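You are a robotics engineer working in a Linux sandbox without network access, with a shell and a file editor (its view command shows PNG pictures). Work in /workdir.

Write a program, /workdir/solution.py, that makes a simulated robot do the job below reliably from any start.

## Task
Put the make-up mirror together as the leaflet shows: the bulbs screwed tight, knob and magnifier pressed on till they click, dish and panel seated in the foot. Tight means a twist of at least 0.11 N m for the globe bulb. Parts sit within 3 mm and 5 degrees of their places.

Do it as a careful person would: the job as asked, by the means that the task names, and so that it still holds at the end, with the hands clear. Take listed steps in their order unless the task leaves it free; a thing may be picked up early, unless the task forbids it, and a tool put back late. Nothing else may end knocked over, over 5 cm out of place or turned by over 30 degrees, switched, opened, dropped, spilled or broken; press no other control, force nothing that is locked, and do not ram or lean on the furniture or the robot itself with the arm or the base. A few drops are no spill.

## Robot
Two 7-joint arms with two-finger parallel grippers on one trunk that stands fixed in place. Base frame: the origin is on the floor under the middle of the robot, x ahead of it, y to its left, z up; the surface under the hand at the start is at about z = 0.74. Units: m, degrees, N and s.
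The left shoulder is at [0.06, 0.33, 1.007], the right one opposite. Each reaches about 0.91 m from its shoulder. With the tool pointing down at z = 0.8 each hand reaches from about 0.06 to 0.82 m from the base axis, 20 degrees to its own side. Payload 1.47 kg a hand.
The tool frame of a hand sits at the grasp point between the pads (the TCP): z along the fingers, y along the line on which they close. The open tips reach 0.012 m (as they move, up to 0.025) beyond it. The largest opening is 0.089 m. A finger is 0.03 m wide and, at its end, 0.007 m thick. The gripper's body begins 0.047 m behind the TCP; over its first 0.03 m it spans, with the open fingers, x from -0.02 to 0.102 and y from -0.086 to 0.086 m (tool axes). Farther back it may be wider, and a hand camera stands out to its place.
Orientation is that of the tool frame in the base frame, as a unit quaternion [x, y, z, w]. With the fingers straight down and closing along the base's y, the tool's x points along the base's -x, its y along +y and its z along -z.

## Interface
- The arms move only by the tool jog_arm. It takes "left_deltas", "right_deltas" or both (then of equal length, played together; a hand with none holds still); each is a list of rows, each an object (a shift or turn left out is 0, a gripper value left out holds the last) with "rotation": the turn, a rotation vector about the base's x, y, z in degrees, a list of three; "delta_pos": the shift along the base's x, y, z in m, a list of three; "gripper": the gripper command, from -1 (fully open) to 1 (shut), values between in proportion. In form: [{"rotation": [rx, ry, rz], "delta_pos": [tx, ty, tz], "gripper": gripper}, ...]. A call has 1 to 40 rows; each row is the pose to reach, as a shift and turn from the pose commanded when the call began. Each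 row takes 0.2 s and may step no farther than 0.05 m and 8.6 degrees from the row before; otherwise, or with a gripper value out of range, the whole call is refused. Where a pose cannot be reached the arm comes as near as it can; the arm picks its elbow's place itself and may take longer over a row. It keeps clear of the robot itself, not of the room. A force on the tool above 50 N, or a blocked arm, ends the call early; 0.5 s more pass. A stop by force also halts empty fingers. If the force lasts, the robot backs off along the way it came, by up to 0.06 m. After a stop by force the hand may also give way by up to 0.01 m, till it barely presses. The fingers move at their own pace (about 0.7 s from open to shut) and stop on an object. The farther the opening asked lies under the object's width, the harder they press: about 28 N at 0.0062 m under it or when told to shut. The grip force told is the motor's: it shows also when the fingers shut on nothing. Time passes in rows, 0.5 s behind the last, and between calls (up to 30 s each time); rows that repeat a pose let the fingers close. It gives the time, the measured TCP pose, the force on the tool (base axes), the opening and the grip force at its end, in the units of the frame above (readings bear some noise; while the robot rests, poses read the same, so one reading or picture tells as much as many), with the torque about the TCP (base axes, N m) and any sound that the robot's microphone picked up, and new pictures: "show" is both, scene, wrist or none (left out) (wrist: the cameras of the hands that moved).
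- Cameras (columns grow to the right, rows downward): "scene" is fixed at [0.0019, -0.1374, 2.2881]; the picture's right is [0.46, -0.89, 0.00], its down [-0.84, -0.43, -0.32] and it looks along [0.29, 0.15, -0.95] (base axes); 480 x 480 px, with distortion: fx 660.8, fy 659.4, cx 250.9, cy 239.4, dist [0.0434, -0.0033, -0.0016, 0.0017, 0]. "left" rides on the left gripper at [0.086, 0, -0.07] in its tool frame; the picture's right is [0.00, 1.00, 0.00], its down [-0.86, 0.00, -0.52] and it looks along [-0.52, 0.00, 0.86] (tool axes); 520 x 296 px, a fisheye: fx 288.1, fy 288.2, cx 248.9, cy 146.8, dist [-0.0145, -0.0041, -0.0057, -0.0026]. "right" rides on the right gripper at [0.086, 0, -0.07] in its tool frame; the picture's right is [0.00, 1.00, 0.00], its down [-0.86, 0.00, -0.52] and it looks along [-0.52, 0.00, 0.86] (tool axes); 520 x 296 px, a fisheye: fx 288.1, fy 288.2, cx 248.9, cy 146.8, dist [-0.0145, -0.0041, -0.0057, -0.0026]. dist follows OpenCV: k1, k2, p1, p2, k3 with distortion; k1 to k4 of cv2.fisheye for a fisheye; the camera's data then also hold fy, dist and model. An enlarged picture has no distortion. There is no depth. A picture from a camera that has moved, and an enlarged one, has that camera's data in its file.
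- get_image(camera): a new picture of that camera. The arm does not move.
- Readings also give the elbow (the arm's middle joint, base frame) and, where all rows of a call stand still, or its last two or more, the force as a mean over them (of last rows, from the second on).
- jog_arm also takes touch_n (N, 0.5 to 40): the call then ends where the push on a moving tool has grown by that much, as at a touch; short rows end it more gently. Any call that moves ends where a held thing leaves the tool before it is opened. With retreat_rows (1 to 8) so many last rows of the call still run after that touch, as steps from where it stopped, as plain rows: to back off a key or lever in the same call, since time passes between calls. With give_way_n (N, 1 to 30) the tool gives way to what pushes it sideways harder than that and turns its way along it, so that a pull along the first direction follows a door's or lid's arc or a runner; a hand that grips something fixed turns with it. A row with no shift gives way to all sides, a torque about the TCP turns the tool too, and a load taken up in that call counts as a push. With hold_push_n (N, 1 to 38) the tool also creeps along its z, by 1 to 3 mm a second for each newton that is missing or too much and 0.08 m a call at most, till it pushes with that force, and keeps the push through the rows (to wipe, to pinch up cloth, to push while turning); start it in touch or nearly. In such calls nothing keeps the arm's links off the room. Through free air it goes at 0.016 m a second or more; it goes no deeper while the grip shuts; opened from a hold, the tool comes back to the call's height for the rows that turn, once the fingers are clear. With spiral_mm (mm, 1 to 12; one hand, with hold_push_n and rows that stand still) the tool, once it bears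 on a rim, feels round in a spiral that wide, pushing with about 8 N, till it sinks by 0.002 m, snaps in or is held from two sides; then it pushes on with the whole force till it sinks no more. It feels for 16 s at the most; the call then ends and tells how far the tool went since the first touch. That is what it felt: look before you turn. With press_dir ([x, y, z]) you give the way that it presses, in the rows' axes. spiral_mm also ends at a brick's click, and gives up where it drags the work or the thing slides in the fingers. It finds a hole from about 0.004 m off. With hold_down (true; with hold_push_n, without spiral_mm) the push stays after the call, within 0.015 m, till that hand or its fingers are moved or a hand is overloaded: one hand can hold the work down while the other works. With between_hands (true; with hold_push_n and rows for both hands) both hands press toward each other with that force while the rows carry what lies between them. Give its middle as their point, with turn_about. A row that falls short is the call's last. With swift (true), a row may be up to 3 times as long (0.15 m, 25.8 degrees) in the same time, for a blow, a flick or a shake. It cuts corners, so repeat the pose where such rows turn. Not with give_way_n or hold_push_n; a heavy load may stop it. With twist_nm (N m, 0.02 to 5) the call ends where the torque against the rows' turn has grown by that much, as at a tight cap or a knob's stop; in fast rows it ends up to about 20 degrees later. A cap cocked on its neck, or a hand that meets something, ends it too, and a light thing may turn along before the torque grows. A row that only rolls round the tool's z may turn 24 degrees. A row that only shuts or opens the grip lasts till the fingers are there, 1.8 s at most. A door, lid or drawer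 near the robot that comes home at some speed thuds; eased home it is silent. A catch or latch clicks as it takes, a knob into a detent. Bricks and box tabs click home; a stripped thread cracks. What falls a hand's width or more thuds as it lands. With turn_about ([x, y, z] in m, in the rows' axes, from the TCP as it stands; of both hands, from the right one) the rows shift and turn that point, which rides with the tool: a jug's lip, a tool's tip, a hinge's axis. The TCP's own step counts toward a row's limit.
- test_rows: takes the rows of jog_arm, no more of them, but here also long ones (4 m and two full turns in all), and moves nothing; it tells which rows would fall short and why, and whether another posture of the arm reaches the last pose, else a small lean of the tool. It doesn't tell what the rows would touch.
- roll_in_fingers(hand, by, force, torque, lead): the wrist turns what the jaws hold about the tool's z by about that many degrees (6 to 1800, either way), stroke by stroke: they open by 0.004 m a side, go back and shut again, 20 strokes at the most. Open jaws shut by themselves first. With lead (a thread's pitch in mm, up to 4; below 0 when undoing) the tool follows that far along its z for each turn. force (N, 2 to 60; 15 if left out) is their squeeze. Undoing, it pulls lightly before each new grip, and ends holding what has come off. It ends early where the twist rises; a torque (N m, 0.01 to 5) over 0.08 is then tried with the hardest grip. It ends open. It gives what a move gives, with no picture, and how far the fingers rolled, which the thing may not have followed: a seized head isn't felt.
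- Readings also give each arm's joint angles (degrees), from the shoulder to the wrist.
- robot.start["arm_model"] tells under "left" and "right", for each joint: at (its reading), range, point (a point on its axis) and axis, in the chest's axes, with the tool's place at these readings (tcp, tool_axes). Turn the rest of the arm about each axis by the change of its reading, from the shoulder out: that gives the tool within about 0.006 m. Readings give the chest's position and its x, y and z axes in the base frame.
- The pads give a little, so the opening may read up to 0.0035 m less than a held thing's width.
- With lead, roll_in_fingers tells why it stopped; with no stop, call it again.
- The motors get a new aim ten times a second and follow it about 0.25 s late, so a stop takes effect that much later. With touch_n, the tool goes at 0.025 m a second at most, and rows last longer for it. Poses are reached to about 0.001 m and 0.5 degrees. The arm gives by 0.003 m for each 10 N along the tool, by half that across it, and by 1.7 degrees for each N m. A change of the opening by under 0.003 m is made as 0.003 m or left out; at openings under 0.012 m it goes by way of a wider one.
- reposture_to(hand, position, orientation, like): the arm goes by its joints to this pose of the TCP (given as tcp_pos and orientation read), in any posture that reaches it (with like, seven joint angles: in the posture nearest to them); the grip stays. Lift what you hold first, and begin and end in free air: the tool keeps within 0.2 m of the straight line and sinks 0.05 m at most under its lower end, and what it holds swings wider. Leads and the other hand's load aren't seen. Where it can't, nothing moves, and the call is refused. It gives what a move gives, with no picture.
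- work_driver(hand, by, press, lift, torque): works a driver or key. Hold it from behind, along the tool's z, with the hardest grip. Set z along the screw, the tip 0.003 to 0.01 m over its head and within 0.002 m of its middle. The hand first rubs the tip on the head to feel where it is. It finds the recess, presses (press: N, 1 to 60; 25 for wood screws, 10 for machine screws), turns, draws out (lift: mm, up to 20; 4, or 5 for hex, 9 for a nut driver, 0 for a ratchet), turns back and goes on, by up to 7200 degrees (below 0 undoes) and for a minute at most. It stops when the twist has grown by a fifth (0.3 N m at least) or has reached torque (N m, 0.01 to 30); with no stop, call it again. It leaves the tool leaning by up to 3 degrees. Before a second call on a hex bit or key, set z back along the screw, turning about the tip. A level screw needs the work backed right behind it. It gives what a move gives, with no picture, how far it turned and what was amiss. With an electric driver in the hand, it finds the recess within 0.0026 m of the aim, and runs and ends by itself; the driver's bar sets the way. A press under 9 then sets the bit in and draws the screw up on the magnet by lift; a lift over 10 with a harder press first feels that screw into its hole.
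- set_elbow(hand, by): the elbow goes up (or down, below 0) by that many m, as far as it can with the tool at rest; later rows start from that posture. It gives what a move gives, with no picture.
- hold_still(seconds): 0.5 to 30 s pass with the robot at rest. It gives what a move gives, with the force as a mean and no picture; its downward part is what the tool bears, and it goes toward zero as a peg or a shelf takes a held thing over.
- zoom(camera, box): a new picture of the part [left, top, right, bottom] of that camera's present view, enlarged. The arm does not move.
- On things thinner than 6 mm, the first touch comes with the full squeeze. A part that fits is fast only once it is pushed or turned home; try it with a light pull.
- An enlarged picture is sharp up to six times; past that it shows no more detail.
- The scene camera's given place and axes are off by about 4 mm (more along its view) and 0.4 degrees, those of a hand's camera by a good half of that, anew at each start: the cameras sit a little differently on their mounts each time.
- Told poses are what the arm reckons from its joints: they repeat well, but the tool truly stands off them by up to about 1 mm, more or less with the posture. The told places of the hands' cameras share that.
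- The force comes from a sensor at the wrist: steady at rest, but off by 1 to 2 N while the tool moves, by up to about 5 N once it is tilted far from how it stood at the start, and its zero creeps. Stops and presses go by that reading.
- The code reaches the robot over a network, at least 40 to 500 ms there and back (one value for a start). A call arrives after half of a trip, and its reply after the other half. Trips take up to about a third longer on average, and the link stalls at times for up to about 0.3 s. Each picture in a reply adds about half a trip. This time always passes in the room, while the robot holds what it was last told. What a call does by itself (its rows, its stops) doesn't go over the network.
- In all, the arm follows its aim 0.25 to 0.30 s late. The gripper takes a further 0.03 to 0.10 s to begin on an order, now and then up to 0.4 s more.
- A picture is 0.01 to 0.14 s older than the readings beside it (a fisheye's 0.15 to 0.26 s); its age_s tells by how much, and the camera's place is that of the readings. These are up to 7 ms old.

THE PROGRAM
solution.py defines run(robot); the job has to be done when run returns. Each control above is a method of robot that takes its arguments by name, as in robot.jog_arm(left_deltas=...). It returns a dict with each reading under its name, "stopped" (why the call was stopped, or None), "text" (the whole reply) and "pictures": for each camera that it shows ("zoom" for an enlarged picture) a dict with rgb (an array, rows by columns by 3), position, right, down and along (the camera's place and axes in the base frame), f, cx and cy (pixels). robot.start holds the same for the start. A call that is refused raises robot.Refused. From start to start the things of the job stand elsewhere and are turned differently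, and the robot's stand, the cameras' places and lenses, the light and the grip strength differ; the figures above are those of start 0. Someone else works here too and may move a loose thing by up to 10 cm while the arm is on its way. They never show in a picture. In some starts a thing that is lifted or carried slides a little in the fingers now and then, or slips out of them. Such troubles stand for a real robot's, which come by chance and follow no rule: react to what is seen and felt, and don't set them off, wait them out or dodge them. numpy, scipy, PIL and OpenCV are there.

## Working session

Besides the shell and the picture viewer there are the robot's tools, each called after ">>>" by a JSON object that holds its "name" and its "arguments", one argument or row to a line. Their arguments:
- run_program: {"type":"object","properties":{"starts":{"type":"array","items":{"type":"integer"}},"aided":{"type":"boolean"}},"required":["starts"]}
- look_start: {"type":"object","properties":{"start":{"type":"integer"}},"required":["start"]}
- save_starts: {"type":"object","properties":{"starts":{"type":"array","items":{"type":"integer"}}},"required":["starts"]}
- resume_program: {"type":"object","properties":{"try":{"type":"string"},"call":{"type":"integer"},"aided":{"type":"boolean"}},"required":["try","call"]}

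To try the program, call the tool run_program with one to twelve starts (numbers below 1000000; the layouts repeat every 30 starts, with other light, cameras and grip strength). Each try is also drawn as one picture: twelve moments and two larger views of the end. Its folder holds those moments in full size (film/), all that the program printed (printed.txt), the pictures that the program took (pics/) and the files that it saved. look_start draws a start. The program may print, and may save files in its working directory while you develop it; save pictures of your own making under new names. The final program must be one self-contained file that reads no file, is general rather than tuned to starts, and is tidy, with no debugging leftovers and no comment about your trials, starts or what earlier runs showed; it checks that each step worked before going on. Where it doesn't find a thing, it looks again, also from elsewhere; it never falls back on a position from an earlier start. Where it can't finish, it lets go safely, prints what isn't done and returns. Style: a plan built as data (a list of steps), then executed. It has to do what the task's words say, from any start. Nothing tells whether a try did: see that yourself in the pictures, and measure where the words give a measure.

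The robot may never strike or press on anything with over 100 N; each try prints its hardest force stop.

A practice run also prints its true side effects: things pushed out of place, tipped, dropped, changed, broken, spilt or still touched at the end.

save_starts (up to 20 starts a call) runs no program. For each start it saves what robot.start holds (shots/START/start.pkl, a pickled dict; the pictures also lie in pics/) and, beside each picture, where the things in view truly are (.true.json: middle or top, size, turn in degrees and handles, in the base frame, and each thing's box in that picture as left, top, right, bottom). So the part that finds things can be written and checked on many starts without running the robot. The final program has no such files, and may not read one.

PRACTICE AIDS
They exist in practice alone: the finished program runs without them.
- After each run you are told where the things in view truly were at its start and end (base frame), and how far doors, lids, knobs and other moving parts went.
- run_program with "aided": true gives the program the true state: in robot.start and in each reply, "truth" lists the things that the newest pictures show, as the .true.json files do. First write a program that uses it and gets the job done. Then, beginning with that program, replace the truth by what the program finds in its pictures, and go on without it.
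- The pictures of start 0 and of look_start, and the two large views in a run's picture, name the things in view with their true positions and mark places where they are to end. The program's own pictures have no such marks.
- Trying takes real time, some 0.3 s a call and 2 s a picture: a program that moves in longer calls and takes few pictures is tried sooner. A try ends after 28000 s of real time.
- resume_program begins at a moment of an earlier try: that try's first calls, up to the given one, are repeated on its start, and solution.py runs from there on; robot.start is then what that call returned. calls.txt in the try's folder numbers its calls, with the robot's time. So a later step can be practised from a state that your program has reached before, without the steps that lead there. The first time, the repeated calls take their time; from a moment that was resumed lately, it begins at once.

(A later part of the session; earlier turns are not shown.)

```bash
cd /workdir/runs/040_start33; python3 - <<'EOF'
import cv2,numpy as np
fs=['v0087_look_foot0.jpg','v0088_measure_knob0.jpg','v0101_look_foot0.jpg','v0102_confirmFAIL_knob0.jpg','v0111_look_knob0.jpg','v0116_look_knob0.jpg']
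ims=[]
for f in fs:
    im=cv2.imread(f); h,w=im.shape[:2]; s=520/max(h,w); im=cv2.resize(im,None,fx=s,fy=s); c=np.zeros((520,520,3),np.uint8); c[:im.shape[0],:im.shape[1]]=im; ims.append(c)
cv2.imwrite('/workdir/dev/m.png',np.vstack([np.hstack(ims[:3]),np.hstack(ims[3:])]))
EOF
for s in 32 34 36 39 40; do echo "--- $s"; grep -B14 -m2 "insert knob\|insert dish.*short 3" /workdir/runs/040_start$s/log.txt | cut -c1-200 | grep -v "rate\|rep" ; done
```

```text
--- 32
   .65 120s r jog [0.3021 -0.1629 0.7742] w0.0249 F [0.1 0.3 0.4] Tz0.00 j7 -138 
   .66 121s r jog [0.3017 -0.1628 0.7946] w0.0249 F [0.1 -0.1 -0.1] Tz0.01 j7 -140 
   .67 123s r jog [0.3027 -0.1619 0.8392] w0.0249 F [0.0 -0.2 -0.4] Tz0.01 j7 -141 
  measure  #69 knob [0.3031 -0.1622 0.8256] d [-0.1 -0.2 0.0] rot [-0.00 0.00 1.00] m [0.98 0.98 0.98 0.98 0.81 0.98] seen [0.76]
  look  #72 foot [0.5113 0.1312 0.7750] d [1.2 -0.9 -0.0] rot [-0.0 -0.0 -0.1] m [0.77 0.96] seen [0.50]
  measure  #73 knob [0.4796 0.0963 0.8277] d [0.0 -0.1 0.1] rot [0.01 -0.00 1.00] m [0.90 0.90 0.83 0.85 0.68 0.90] seen [0.75]
   .74 131s r jog [0.4806 0.0956 0.8180] w0.0249 F [-0.1 -0.6 -0.1] Tz0.00 j7 -148 
   .75 133s r jog [0.4812 0.0957 0.8143] w0.0249 F [-0.1 -0.1 0.9] Tz0.01 j7 -148 {'touch_n': 4} STOP
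   .76 136s r jog [0.4818 0.0965 0.8141] w0.0249 F [-1.7 -2.0 8.1] Tz-0.00 j7 -148 {'hold_push_n': 8}
   .77 153s r jog [0.4822 0.0960 0.8128] w0.0249 F [0.1 -2.6 8.5] Tz0.01 j7 -147 {'hold_push_n': 9, 'spiral_mm': 4} the right tool went since the first touch: [0.0006, -0.0005, -0.0015]
   .78 154s r jog [0.4821 0.0959 0.8128] w0.0249 F [1.2 -0.1 4.9] Tz0.02 j7 -147 
   .79 155s r jog [0.4822 0.0959 0.8128] w0.0249 F [0.0 -0.8 4.2] Tz0.00 j7 -147 
   .80 156s r jog [0.4814 0.0958 0.8128] w0.0249 F [0.1 -0.5 0.0] Tz0.01 j7 -147 {'touch_n': 4} STOP
  insert knob lead 0.008 short 6.4 lateral [1.0 -0.0 0.0] calls 7
!! put the knob on its shaft: the knob does not go into its place
   .82 159s r jog [0.4791 0.0959 0.8408] w0.0249 F [0.2 -0.7 0.1] Tz0.01 j7 -147 
  measure  #84 knob [0.4792 0.0955 0.8287] d [0.4 0.0 -1.3] rot [0.03 0.02 1.00] m [0.91 0.91 0.82 0.82 0.31 0.91] seen [0.75]
  look  #87 foot [0.5107 0.1309 0.7750] d [-0.7 -0.4 -0.0] rot [0.0 0.0 -0.2] m [0.97 0.97] seen [0.79]
  measure  #88 knob [0.4813 0.0951 0.8278] d [-0.3 0.3 0.1] rot [0.00 0.00 1.00] m [0.90 0.90 0.90 0.81 0.69 0.90] seen [0.76]
   .89 168s r jog [0.4806 0.0957 0.8188] w0.0249 F [0.2 -0.4 0.7] Tz0.02 j7 -28 
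   .90 169s r jog [0.4803 0.0956 0.8157] w0.0249 F [0.1 -0.1 -0.1] Tz0.01 j7 -28 
   .91 172s r jog [0.4802 0.0960 0.8062] w0.0249 F [-0.1 0.0 0.3] Tz0.01 j7 -28 {'touch_n': 4} STOP
  insert knob lead 0.008 short 1.0 lateral [-0.2 0.2 0.0] calls 3
--- 34
   .78 146s r jog [0.3711 -0.1807 0.8032] w0.0383 F [0.3 0.3 -0.4] Tz0.00 j7 -170 
   .79 150s r jog [0.3706 -0.1815 0.7740] w0.0383 F [0.5 0.3 0.1] Tz0.01 j7 -170 {'touch_n': 5}
   .80 152s r jog [0.3706 -0.1814 0.7742] w0.0248 F [0.5 0.3 0.3] Tz0.01 j7 -170 
   .81 153s r jog [0.3699 -0.1818 0.7944] w0.0248 F [0.3 0.2 -0.9] Tz0.01 j7 -170 
   .82 154s r jog [0.3710 -0.1809 0.8388] w0.0248 F [0.5 0.8 -0.7] Tz0.01 j7 -169 
  measure  #84 knob [0.3708 -0.1815 0.8256] d [0.3 -0.2 -0.2] rot [0.01 0.01 1.00] m [0.96 0.96 0.96 0.96 0.56 0.96] seen [0.75]
  look  #87 foot [0.5419 0.1406 0.7750] d [1.2 0.9 0.0] rot [0.0 -0.0 -0.1] m [0.73 0.93] seen [0.54]
  measure  #88 knob [0.5113 0.1035 0.8279] d [-0.3 -0.3 -0.1] rot [0.00 0.01 1.00] m [0.91 0.91 0.84 0.84 0.18 0.91] seen [0.75]
   .89 162s r jog [0.5119 0.1049 0.8183] w0.0248 F [0.6 0.5 -0.5] Tz0.00 j7 -152 
   .90 165s r jog [0.5114 0.1047 0.8139] w0.0248 F [0.0 -0.3 -0.6] Tz0.01 j7 -151 {'touch_n': 4} STOP
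   .91 167s r jog [0.5116 0.1049 0.8141] w0.0248 F [-3.3 -3.5 7.3] Tz0.01 j7 -151 {'hold_push_n': 8}
   .92 170s r jog [0.5104 0.1039 0.8081] w0.0248 F [0.8 0.6 0.2] Tz0.01 j7 -151 {'hold_push_n': 9, 'spiral_mm': 4} the right tool went since the first touch: [-0.0013, -0.0009, -0.0062] stopped in row
   .93 171s r jog [0.5103 0.1039 0.8080] w0.0248 F [0.5 0.3 1.7] Tz0.01 j7 -151 
  insert knob lead 0.008 short 2.1 lateral [-1.3 -0.9 0.0] calls 5
--- 36
   .62 126s r jog [0.3697 -0.2309 0.8396] w0.0248 F [0.3 -0.1 0.1] Tz0.00 j7 -161 
  measure  #64 knob [0.3695 -0.2308 0.8257] d [0.5 0.2 0.1] rot [0.01 -0.00 1.00] m [0.98 0.98 0.98 0.98 0.81 0.98] seen [0.76]
  look  #67 foot [0.5542 0.0840 0.7750] d [-0.2 0.0 -0.0] rot [-0.0 -0.0 -0.0] m [0.67 0.90] seen [0.56]
  measure  #68 knob [0.5248 0.0483 0.8280] d [-0.1 -0.2 -0.1] rot [-0.00 -0.00 1.00] m [0.93 0.93 0.82 0.82 0.68 0.92] seen [0.77]
   .69 136s r jog [0.5235 0.0478 0.8186] w0.0248 F [0.0 -0.1 -0.2] Tz-0.01 j7 -169 
   .70 137s r jog [0.5250 0.0473 0.8186] w0.0248 F [0.1 0.1 -0.3] Tz-0.01 j7 -169 
   .71 139s r jog [0.5252 0.0481 0.8144] w0.0248 F [0.1 -0.2 0.2] Tz-0.01 j7 -169 {'touch_n': 4} STOP
   .72 142s r jog [0.5255 0.0484 0.8144] w0.0248 F [-1.6 -1.8 7.2] Tz-0.02 j7 -169 {'hold_push_n': 8}
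   .73 159s r jog [0.5260 0.0481 0.8126] w0.0248 F [1.4 -1.8 8.6] Tz-0.01 j7 -169 {'hold_push_n': 9, 'spiral_mm': 4} the right tool went since the first touch: [0.0002, -0.0004, -0.0018]
   .74 160s r jog [0.5232 0.0475 0.8087] w0.0248 F [2.4 1.1 -0.9] Tz-0.01 j7 -168 
   .75 161s r jog [0.5233 0.0479 0.8066] w0.0248 F [1.0 -0.1 -0.2] Tz-0.01 j7 -168 
   .76 162s r jog [0.5236 0.0481 0.8064] w0.0248 F [-2.0 -1.9 2.1] Tz-0.01 j7 -168 
   .77 164s r jog [0.5233 0.0479 0.8064] w0.0248 F [0.7 -0.1 1.8] Tz-0.01 j7 -168 
  insert knob lead 0.008 short -0.1 lateral [-0.9 -0.1 0.0] calls 9
--- 39
  look  #56 knob [0.3193 -0.2313 0.7610] d [0.3 -0.4 -0.0] rot [0.00 0.00 1.00] m [0.84 0.84] seen [1.00]
   .57 96s r jog [0.3193 -0.2310 0.8033] w0.0389 F [0.1 0.3 -0.2] Tz0.00 j7 -165  head pan, tilt: [7.0, 58.6]
   .58 96s r jog [0.3193 -0.2310 0.8034] w0.0389 F [0.2 0.2 0.0] Tz-0.00 j7 -165  head pan, tilt: [7.0, 58.6]
   .59 100s r jog [0.3193 -0.2322 0.7742] w0.0389 F [0.3 0.0 -0.1] Tz-0.00 j7 -162 {'touch_n': 5} head pan, tilt: [7.0, 58.6]
   .60 101s r jog [0.3193 -0.2322 0.7743] w0.0248 F [0.3 -0.1 0.2] Tz0.01 j7 -162  head pan, tilt: [7.0, 58.6]
   .61 102s r jog [0.3190 -0.2314 0.7942] w0.0248 F [0.4 0.2 -0.9] Tz-0.00 j7 -165  head pan, tilt: [7.0, 58.6]
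   .62 104s r jog [0.3195 -0.2316 0.8385] w0.0248 F [0.5 0.4 -0.5] Tz-0.00 j7 -166  head pan, tilt: [7.0, 58.6]
  measure  #64 knob [0.3196 -0.2315 0.8248] d [-0.4 0.2 0.4] rot [0.01 -0.00 1.00] m [0.98 0.98 0.98 0.98 0.83 0.98] seen [0.76]
  look  #67 foot [0.4947 0.0902 0.7750] d [-0.2 -1.7 -0.0] rot [-0.0 0.0 0.2] m [0.60 0.95] seen [0.53]
  measure  #68 knob [0.4647 0.0560 0.8278] d [0.1 -0.1 0.5] rot [-0.00 -0.00 1.00] m [0.94 0.94 0.83 0.83 0.83 0.93] seen [0.76]
   .69 111s r jog [0.4641 0.0544 0.8185] w0.0248 F [0.3 0.2 -0.3] Tz-0.00 j7 -150  head pan, tilt: [7.0, 58.6]
   .70 112s r jog [0.4645 0.0532 0.8198] w0.0248 F [0.1 0.2 -0.7] Tz-0.00 j7 -150  head pan, tilt: [7.0, 58.6]
   .71 115s r jog [0.4640 0.0542 0.8077] w0.0248 F [0.1 0.6 0.6] Tz-0.01 j7 -150 {'touch_n': 4} head pan, tilt: [7.0, 58.6] STOP
  insert knob lead 0.008 short 0.5 lateral [-0.3 0.1 0.0] calls 3
--
   .96 151s r jog [0.4174 -0.3642 0.7751] w0.0340 F [0.0 0.3 0.0] Tz-0.01 j7 111  head pan, tilt: [7.0, 58.6]
   .97 152s r jog [0.4182 -0.3638 0.7956] w0.0340 F [0.0 0.2 -0.8] Tz-0.00 j7 111  head pan, tilt: [7.0, 58.6]
   .98 154s r jog [0.4169 -0.3648 0.8401] w0.0340 F [0.1 0.2 -0.7] Tz-0.01 j7 110  head pan, tilt: [7.0, 58.6]
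  measure  #100 dish [0.4165 -0.3645 0.8276] d [-0.6 0.3 1.0] rot [0.2 -0.5 0.4] m [0.59 0.61 0.60 0.59 0.45 0.60] seen [0.84]
  look  #104 foot [0.4941 0.0909 0.7750] d [-0.5 0.3 0.0] rot [0.0 -0.0 -0.0] m [0.98 0.98] seen [0.57]
  measure  #105 dish [0.4653 0.1251 0.8268] d [-0.2 0.1 0.1] rot [-0.3 -0.6 -0.6] m [0.63 0.63 0.65 0.65 0.45 0.61] seen [0.91]
   .106 163s r jog [0.4639 0.1291 0.8153] w0.0340 F [0.1 0.4 -0.5] Tz-0.01 j7 140  head pan, tilt: [7.0, 58.6]
   .107 164s r jog [0.4639 0.1257 0.8148] w0.0340 F [0.2 0.6 -0.3] Tz-0.01 j7 139  head pan, tilt: [7.0, 58.6]
   .108 167s r jog [0.4640 0.1264 0.8073] w0.0340 F [0.5 1.2 -0.1] Tz-0.02 j7 139 {'touch_n': 4} head pan, tilt: [7.0, 58.6] STOP
   .109 169s r jog [0.4652 0.1275 0.8072] w0.0340 F [-0.4 0.4 6.2] Tz-0.07 j7 139 {'hold_push_n': 8} head pan, tilt: [7.0, 58.6]
   .110 170s r jog [0.4652 0.1275 0.8072] w0.0340 F [-0.8 -1.3 6.3] Tz-0.05 j7 139  head pan, tilt: [7.0, 58.6]
   .111 171s r jog [0.4641 0.1265 0.8072] w0.0340 F [1.0 2.4 2.8] Tz-0.05 j7 139  head pan, tilt: [7.0, 58.6]
  insert dish lead 0.007 short 3.1 lateral [-0.4 -0.2 0.0] calls 6
--- 40
   .60 106s r jog [0.4210 -0.2315 0.8039] w0.0384 F [-0.4 0.2 -0.5] Tz-0.01 j7 -150 
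   .61 110s r jog [0.4207 -0.2306 0.7737] w0.0384 F [-0.2 0.1 0.2] Tz-0.02 j7 -147 {'touch_n': 5}
   .62 111s r jog [0.4208 -0.2306 0.7740] w0.0248 F [-0.2 0.0 0.4] Tz-0.02 j7 -147 
   .63 112s r jog [0.4206 -0.2305 0.7939] w0.0248 F [-0.4 0.2 -0.3] Tz-0.01 j7 -149 
   .64 113s r jog [0.4202 -0.2309 0.8388] w0.0248 F [-0.5 -0.1 -0.3] Tz-0.01 j7 -151 
  measure  #66 knob [0.4199 -0.2308 0.8262] d [0.6 0.1 -0.7] rot [0.01 -0.00 1.00] m [0.94 0.94 0.94 0.94 0.83 0.94] seen [0.75]
  look  #69 foot [0.6063 0.0948 0.7750] d [0.5 2.4 0.0] rot [0.0 0.0 -0.1] m [0.69 0.93] seen [0.54]
  measure  #70 knob [0.5761 0.0566 0.8276] d [0.2 0.0 0.4] rot [0.00 -0.00 1.00] m [0.86 0.86 0.80 0.80 0.80 0.76] seen [0.75]
   .71 120s r jog [0.5765 0.0587 0.8173] w0.0248 F [-0.5 0.1 -0.3] Tz-0.01 j7 -157 
   .72 121s r jog [0.5764 0.0587 0.8182] w0.0248 F [-0.3 0.0 -0.5] Tz-0.01 j7 -156 
   .73 123s r jog [0.5767 0.0589 0.8139] w0.0248 F [-0.4 -0.1 -0.2] Tz-0.02 j7 -156 {'touch_n': 4} STOP
   .74 125s r jog [0.5767 0.0589 0.8139] w0.0248 F [-3.8 -2.9 7.5] Tz-0.02 j7 -156 {'hold_push_n': 8}
   .75 128s r jog [0.5751 0.0582 0.8077] w0.0248 F [-0.1 -0.3 1.2] Tz-0.02 j7 -156 {'hold_push_n': 9, 'spiral_mm': 4} the right tool went since the first touch: [-0.0014, -0.0007, -0.0062] stopped in 
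  insert knob lead 0.008 short 2.0 lateral [-1.6 -0.5 0.0] calls 5
```

View /workdir/dev/m.png

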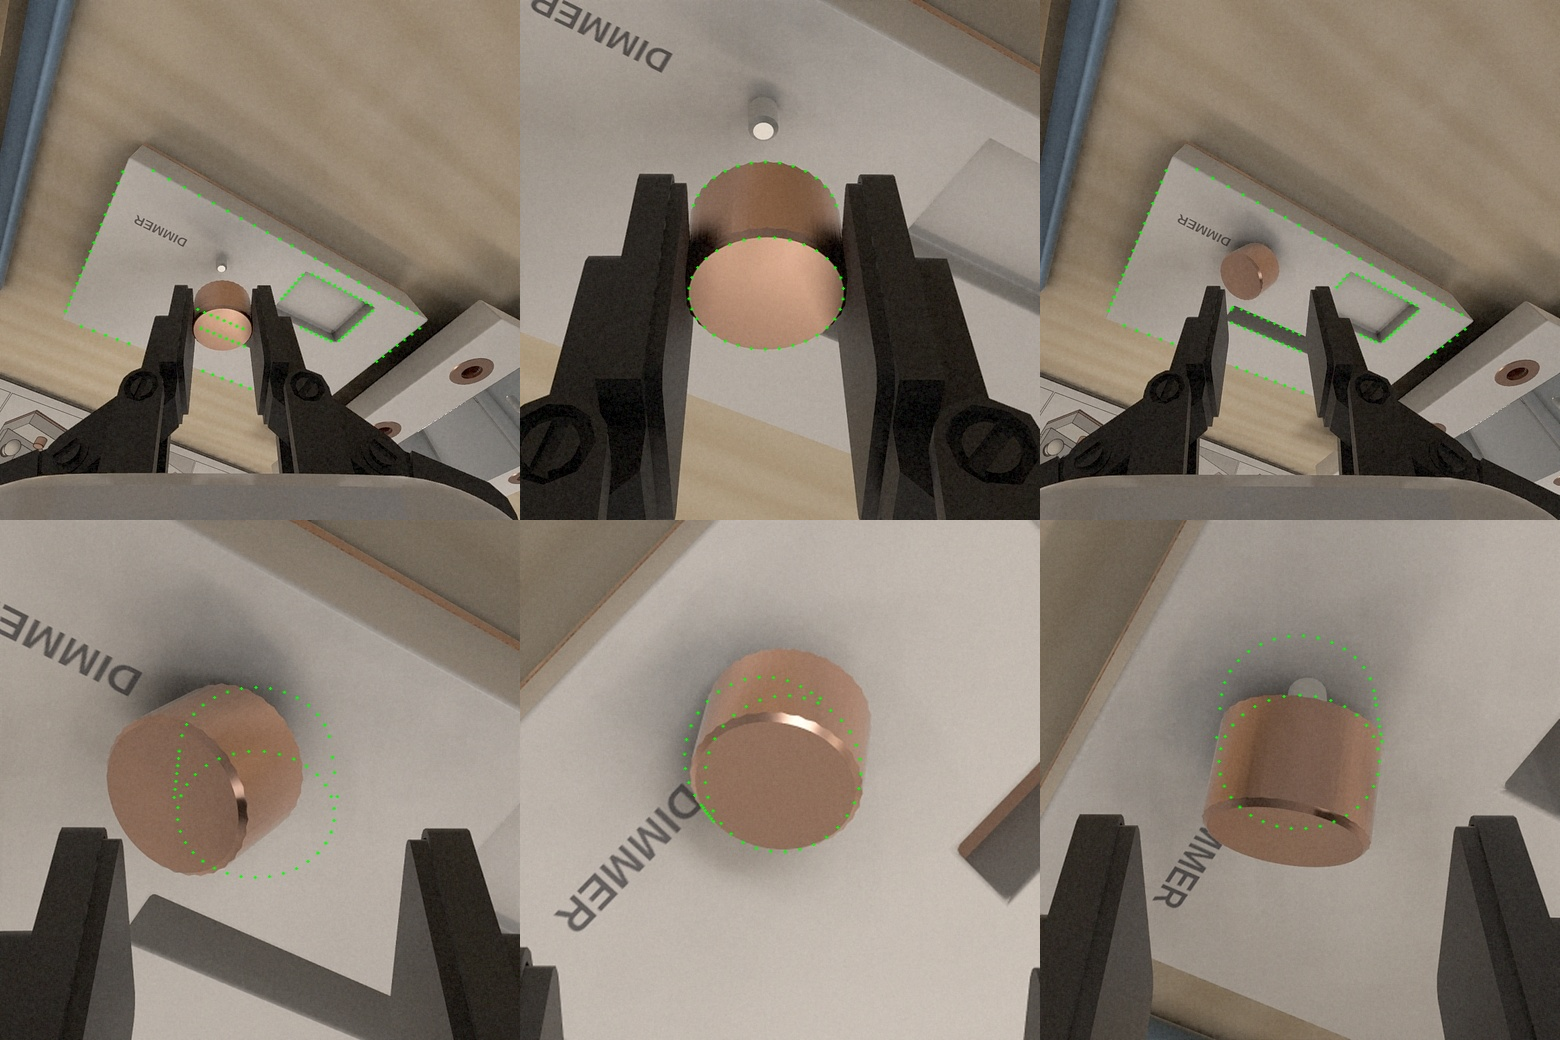

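```bash
cd /workdir/dev; cat src/30_view.py; cat off.py base.py | head -60
```

```text
# ------------------------------------------------------------------------------- pictures

def project(picture, local):
    """Pixels of points given in the camera's frame."""
    x, y, z = np.moveaxis(np.asarray(local), -1, 0)
    if picture.get("model") == "fisheye":
        r = np.maximum(np.hypot(x, y), 1e-9)
        t = np.minimum(np.arctan2(r, z), 1.3)
        scale = t * np.polyval([*picture["dist"][3::-1], 1], t * t) / r
    else:
        scale = 1 / np.maximum(z, 1e-6)
    return np.stack([picture["cx"] + picture["f"] * x * scale,
                     picture["cy"] + picture.get("fy", picture["f"]) * y * scale], axis=-1) - 0.5


def sample(image, pixels):
    """The image's values at pixels, given as an array of rows by columns by 2."""
    return cv2.remap(image, pixels.astype(np.float32), None, cv2.INTER_LINEAR,
                     borderMode=cv2.BORDER_REPLICATE)


def tints(rgb):
    """Lightness, blueness and greenness, on scales along which the light only shifts them."""
    r, g, b = np.moveaxis(np.log(rgb + 4), -1, 0)
    return np.stack([(r + g + b) / 3, b - r, g - (r + b) / 2], axis=-1)


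def ramp(value, none, full):
    return np.clip((value - none) / (full - none), 0, 1)


COLOURS = {     # how well tints, taken against those of the table's wood, go with each colour
    "wood": lambda l, b, g: ramp(np.abs(b), 0.14, 0.08) * ramp(np.abs(g), 0.08, 0.04),
    "white": lambda l, b, g: (ramp(b + 0.2 * ramp(l, 0.45, 0.65), 0.05, 0.14) * ramp(b, 0.5, 0.38)
                              * ramp(l, -0.5, -0.15) * ramp(g, -0.14, -0.08)),
    "blue": lambda l, b, g: ramp(b, 0.4, 0.55) * ramp(l, -1.1, -0.8),
    "pink": lambda l, b, g: ramp(g, -0.17, -0.3),
    "copper": lambda l, b, g: ramp(g, -0.03, -0.065) * ramp(g, -0.3, -0.2) * ramp(b, 0.1, 0.0),
    "dark": lambda l, b, g: ramp(l, -0.3, -0.7)}


class View:
    """A picture of a hand camera, with where it was taken from."""

    def __init__(self, picture, arm):
        self.picture, self.tool, self.opening = picture, arm.pose, arm.opening
        self.told = Pose(picture["position"], axes(picture["along"], np.array(picture["right"])))
        self.camera = self.told @ arm.lens
        self.rgb = picture["rgb"].astype(np.float32)
        self.screens = [solid.moved(arm.pose, 0.001) for solid in finger_solids(arm.opening)]
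        self.wood = self.find_wood() if arm.wood is None else arm.wood
        light, blue, green = self.wood
        usual = np.exp(light + np.array([-blue / 2, green, blue / 2]) - green / 3)
        mix = np.array([[1 / 3, 1 / 3, 1 / 3], [-0.7, 0, 0.7], [-0.5, 1, -0.5]], np.float32)
        self.tones = (self.rgb / usual.astype(np.float32)) @ mix.T
        self.softened = {}

    def find_wood(self):
        """The tints of the table: the warmest colour that covers much of the picture."""
        seen = tints(cv2.GaussianBlur(self.rgb, (0, 0), 2)).reshape(-1, 3)
        seen = seen[seen[:, 0] > np.percentile(seen[:, 0], 40)]
        return np.median(seen[np.abs(seen[:, 1] - np.percentile(seen[:, 1], 20)) < 0.05], axis=0)

    def pixels(self, points):
        return project(self.picture, self.camera.inv()(points))

    def density(self, points):
        """Pixels to a metre at these points."""
        return self.picture["f"] / np.linalg.norm(points - self.camera.p, axis=-1)

    def shows(self, points, screens=()):
        pixels, size = self.pixels(points), self.rgb.shape[1::-1]
        shown = ((pixels > 2) & (pixels < np.subtract(size, 3))).all(axis=1)
        rays = unit(points - self.camera.p)
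        for solid in [*self.screens, *screens]:
            toward = solid.pose.p - self.camera.p
            behind = shown & ((rays @ toward) ** 2 > toward @ toward - solid.half @ solid.half)
            if behind.any():
                shown[behind] = ~solid.hides(points[behind], self.camera.p)
        return shown

    def soft(self, blur, layer="tones"):
        level = max(0, int(round(2 * np.log2(blur / 0.8))))
        if (layer, level) not in self.softened:
            self.softened[layer, level] = cv2.GaussianBlur(getattr(self, layer), (0, 0),
                                                           0.8 * 2 ** (level / 2))
        return self.softened[layer, level]

    def colours(self, points, size):
        """Tints against the wood at a grid of points, each taken over a spot of that size."""
        soft = self.soft(size * self.density(points.mean(axis=(0, 1))), "rgb")
        return np.moveaxis(tints(sample(soft, self.pixels(points))) - self.wood, -1, 0)

    def edges_near(self, points, ways, reach, contrast):
        """For points on an expected edge: its normal in the picture, how far along the normal
        the likeliest true edge lies (pixels), how clear it is (0 to 1) and the width searched."""
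        pixels = self.pixels(points)
        along = unit(self.pixels(points + 1e-4 * ways) - pixels + 1e-12)
        normals = along[:, ::-1] * [1, -1]
        density = float(np.median(self.density(points)))
        width = max(1.3, reach * density)
        blur = max(0.8, width / 5, 0.00025 * density)
        count = int(np.ceil(3 * width / blur)) + 3
        steps = 0.7 * blur * np.arange(-count, count + 1)
        across = pixels[:, None] + steps[:, None] * normals[:, None]
        profile = np.mean([sample(self.soft(blur), across + blur * side * along[:, None])
                           for side in (-3, -1.5, 0, 1.5, 3)], axis=0)
        slope = np.linalg.norm((profile[:, 2:] - profile[:, :-2]) * contrast, axis=2)
        before, peak, after = slope[:, :-2], slope[:, 1:-1], slope[:, 2:]
        offsets = steps[2:-2] + 0.35 * blur * (before - after) / np.minimum(
            before - 2 * peak + after, -1e-6)
        clear = peak ** 2 / (peak ** 2 + 0.035 ** 2) * ((peak > before) & (peak >= after))
        likely = np.sqrt(peak) * clear * np.exp(-0.5 * (offsets / width) ** 2)
        best = np.arange(len(points)), likely.argmax(axis=1)
        return normals, np.clip(offsets[best], steps[0], steps[-1]), clear[best], width


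class Sighting:
    """Where a thing was found, how much of its outline was in view and how much of it matched."""

    def __init__(self, pose, seen=0.0, matched=()):
        self.pose, self.seen = pose, seen
        self.match = sum(matched) / max(1, len(matched))
        self.evidence = sum(matched) - 0.45 * len(matched)


def fit(kind, guess, views, slack, reach=0.002, screens=()):
    """Moves the guess till the kind's outline lies on the edges in the views; slack is how far
    off the guess may be in its own axes (m and degrees), reach how far away edges are sought."""
    slack = np.concatenate([slack[:3], np.radians(slack[3:])]) + 1e-7
    six, found = np.zeros(6), Sighting(guess)
    for width in np.geomspace(reach, max(0.0004, kind.cell / 5), 6):
        pose, rows, seen, matched = guess.nudged(six), [], [], []
        nearby = [guess.nudged(six + 1e-5 * e) for e in np.eye(6)]
        for view in views:
            points, ways = kind.outline(view, pose)
            own = np.ones(len(points), bool)
            for solid in kind.body:
                own &= ~solid.hides(points, pose.inv()(view.camera.p))
            shown = own & view.shows(pose(points), screens)
            if shown.sum() < 6:
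                continue
            points, ways = points[shown], ways[shown] @ pose.R.T
            normals, offsets, clear, searched = view.edges_near(pose(points), ways, width,
                                                                kind.contrast)
            pixels = view.pixels(pose(points))
            slopes = np.stack([((view.pixels(other(points)) - pixels) * normals).sum(axis=1)
                               for other in nearby], axis=1) * 1e5
            rows.append(np.column_stack([slopes / searched, offsets / searched, clear]))
            seen.append(shown.sum() / own.sum())
            matched += list(clear * (np.abs(offsets) < 1.3 * searched))
        if not rows:
            return Sighting(guess)
        rows, step = np.vstack(rows), np.zeros(6)
        slopes, offsets, clear = rows[:, :6], rows[:, 6], rows[:, 7]
        for spread in (1.0, 0.7, 0.5, 0.5):
            weights = 4 * clear / (1 + ((offsets - slopes @ step) / spread) ** 2)
            step = np.linalg.solve((slopes.T * weights) @ slopes + np.diag(slack ** -2),
                                   (slopes.T * weights) @ offsets - six / slack ** 2)
        six = six + step
        found = Sighting(guess.nudged(six), max(seen), matched)
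    return found


@dataclass(eq=False)
class Kind:
    """A kind of thing. Its frame lies in the face that is looked at, with z out of it."""
    name: str
    body: list              # the solids that it fills
    marks: list             # the solids whose edges show in a picture
    colours: list           # rows of a colour, a weight (below 0: ruled out) and points in the face
    height: float = 0.0     # of its frame above what it lies on
    period: float = 360     # the turn after which it looks the same; 0 if it is round
    cell: float = 0.0015    # the grid on which it is searched
    least: tuple = (0.55, 0.85)     # how well outline and colours have to match
    contrast: tuple = (1, 1, 1)     # the weights of lightness, blueness and greenness at its edges

    @property
    def small(self):
        return self.cell < 0.002

    def outline(self, view, pose):
        """Points on its edges and their directions, in its own frame."""
        eye = pose.inv()(view.camera.p)
        return map(np.vstack, zip(*[mark.outline(eye) for mark in self.marks]))

    def balls(self):
        """Points and balls that stand for its body when it is carried."""
        return np.vstack([balls_at(solid.pose.p, solid.half[0]) if solid.rounded == 3
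                          else balls_at(solid.outline(1e3 * Z)[0][::2]) for solid in self.body])

    def colour_match(self, view, pose, screens=()):
        """From 0 to 1: how well the colours in the view go with the thing at that pose."""
        total, weights = 0.0, 1e-6
        for colour, weight, points in self.colours:
            points = pose(points)[view.shows(pose(points), screens)]
            if len(points):
                share = COLOURS[colour](*view.colours(points[None], self.cell / 2)).mean()
                total += abs(weight) * (share if weight > 0 else 1 - share)
                weights += abs(weight)
        return total / weights

    def scan(self, view, plane, span, turns=180, count=3, screens=()):
        """The likeliest poses in a plane, up to span (m, in x and y) from its middle and up to
        turns degrees from its x axis."""
        points, ways = map(np.vstack, zip(*[mark.outline(1e3 * Z) for mark in self.marks]))
        keep = (np.abs(points[:, 2]) < 0.004) & (np.abs(ways[:, 2]) < 0.5)
        points, ways = points[keep], ways[keep]
        size = np.linalg.norm(np.vstack([points, *[c[2] for c in self.colours]]), axis=1).max()
        rim = int(size / self.cell) + 2
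        xs, ys = (np.arange(-n, n + 1) * self.cell
                  for n in (np.multiply(span, np.ones(2)) / self.cell).astype(int) + rim)
        grid = plane(lattice(xs, ys, [0])).reshape(len(xs), len(ys), 3)
        shown = view.shows(grid.reshape(-1, 3), screens).reshape(len(xs), len(ys))
        if not shown.any():
            return []
        shown = cv2.erode(shown.astype(np.float32), np.ones((3, 3)))
        top = sample(view.soft(0.5 * self.cell * view.density(plane.p)), view.pixels(grid))
        slope = np.gradient(top, axis=0) + 1j * np.gradient(top, axis=1)
        grain = (slope ** 2).sum(axis=2) / ((np.abs(slope) ** 2).sum(axis=2) + 0.03 ** 2)
        tint = view.colours(grid, self.cell / 2)
        layers = [(-grain.real, points, (ways[:, 0] + 1j * ways[:, 1]) ** 2),
                  (-grain.imag, points, (ways[:, 0] + 1j * ways[:, 1]) ** 2 / 1j)]
        layers += [(weight * (COLOURS[colour](*tint) - (weight < 0)), spots, None)
                   for colour, weight, spots in self.colours]
        layers = [(cv2.GaussianBlur((image * shown).astype(np.float32), (0, 0), 0.8), *rest)
                  for image, *rest in layers]
        step = np.degrees(2.2 * self.cell / size)
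        half = min(turns, self.period / 2)
        yaws = np.linspace(-half, half, 2 * int(np.ceil(half / step)) + 1)
        scores = np.zeros((len(yaws), len(xs), len(ys)), np.float32)
        for score, yaw in zip(scores, yaws):
            for image, spots, phases in layers:
                kernel = np.zeros((2 * rim + 1,) * 2, np.float32)
                cells = np.round((spots @ turn(Z, yaw).T)[:, :2] / self.cell).astype(int) + rim
                values = 1 if phases is None else 1.5 * (phases * np.exp(2j * np.radians(yaw))).real
                np.add.at(kernel, tuple(cells.T), values / len(spots))
                score += cv2.filter2D(image, -1, kernel, borderType=cv2.BORDER_CONSTANT)
        scores = scores[:, rim:-rim, rim:-rim]
        best = scores.max(axis=0)
        peaks = np.argwhere((best == maximum_filter(best, 7)) & (best > 0.4))
        peaks = sorted(peaks, key=lambda peak: -best[tuple(peak)])[:count]
        return [plane @ flat([xs[i + rim], ys[j + rim], 0], yaws[scores[:, i, j].argmax()])
                for i, j in peaks]


class OwnFingers(Kind):
    """The fingers that a hand camera sees, in the frame of the camera as it is told."""

    def outline(self, view, pose):
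        (points, ways), hand = finger_edges(view.opening), view.told.inv() @ view.tool
        return hand(points), ways @ hand.R.T


"""offline access to a saved state:  from off import *; job=load('019_start0',2)"""
import os,sys,glob,time,pickle
os.chdir('/tmp')
exec(''.join(open(f).read() for f in sorted(glob.glob('/workdir/dev/src/*.py')))+open('/workdir/dev/dev.py').read())
del print
np.set_printoptions(precision=4,suppress=True,linewidth=170)
class Rob:
    class Refused(Exception): pass
def load(run,step): return _io(Rob(),f'/workdir/runs/{run}/state{step}.pkl')[0]

def shot(f):
    d=pickle.load(open(f,'rb')); vs=[]
    for v in d['views']:
        class A: pose=Pose(*v['tool']); opening=v['opening']; lens=Pose(*v['lens']); wood=v['wood']
        vs.append(View(dict(v['pic'],rgb=cv2.imdecode(v['png'],1)),A))
    return vs,Pose(*d['before']),Pose(*d['after']),d
io=_io
import numpy as np, cv2, pickle, time
from scipy.spatial.transform import Rotation as Rot
def rot(axis,deg): return Rot.from_rotvec(np.radians(deg)*np.asarray(axis,float)/np.linalg.norm(axis)).as_matrix()
DOWN=np.diag([-1.,1,-1])
def down(yaw=0): return rot([0,0,1],yaw)@DOWN
class R:
    def __init__(s,robot):
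        s.r=robot; s.last=robot.start; s.n=0
        s.cmd={h:s.pose(h) for h in('left','right')}; st=pickle.load(open('/workdir/shots/0/start.pkl','rb')) if 'arm_model' not in robot.start else robot.start; s.K={h:Kin(st,h) for h in s.cmd}
    def pose(s,h): return np.array(s.last[h+'_tcp_pos']),Rot.from_quat(s.last[h+'_orientation']).as_matrix()
    def call(s,name,**k):
        r=getattr(s.r,name)(**k)
        if 'left_tcp_pos' in r:
            s.last=r
            ex=[l[:230] for l in r['text'].split('\n') if not l.startswith(('left_','right_','chest','clock','stops so')) and 'allow a turn' not in l and 'as much as was asked' not in l]
            if ex: print('   >>',name,ex)
        return r
    def move(s,h,p,Rm=None,grip=None,step=0.04,astep=8,**k):
        p0,R0=s.cmd[h]; p=np.array(p,float)
        if Rm is None: Rm=R0
        rv=Rot.from_matrix(Rm@R0.T).as_rotvec(degrees=True); d=p-p0
        n=int(max(1,np.ceil(np.linalg.norm(d)/step),np.ceil(np.linalg.norm(rv)/astep)))
        rows=[{'delta_pos':list(d*i/n),'rotation':list(rv*i/n)} for i in range(1,n+1)]
        if grip is not None:
            for r in rows:r['gripper']=grip
        r=s.call('jog_arm',**{h+'_deltas':rows},**k)
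        s.cmd[h]=(p,Rm) if not r['stopped'] else s.pose(h)
        if r['stopped'] or np.linalg.norm(s.pose(h)[0]-p)>0.02: rep(s,h,'MOVE %s'%np.round(p,4))
        return r
    def save(s,name,pic):
        cv2.imwrite(name+'.png',pic['rgb'][:,:,::-1]); pickle.dump(pic,open(name+'.pkl','wb'))
    def shot(s,h,name):
        r=s.call('get_image',camera=h); s.save(name,r['pictures'][h]); return r
    def zoom(s,h,box,name):
        r=s.call('zoom',camera=h,box=[int(b) for b in box]); s.save(name,r['pictures']['zoom']); return r
CAM=np.array([0.086,0,-0.07])
def look_pose(target,dist,Rm):
    along=Rm@np.array([-0.516,0,0.8565])
    return np.array(target)-dist*along-Rm@CAM
def project(pic,P):
    P=np.atleast_2d(P)-pic['position']
    x,y,z=P@pic['right'],P@pic['down'],P@pic['along']
    if pic.get('model')=='fisheye':
```

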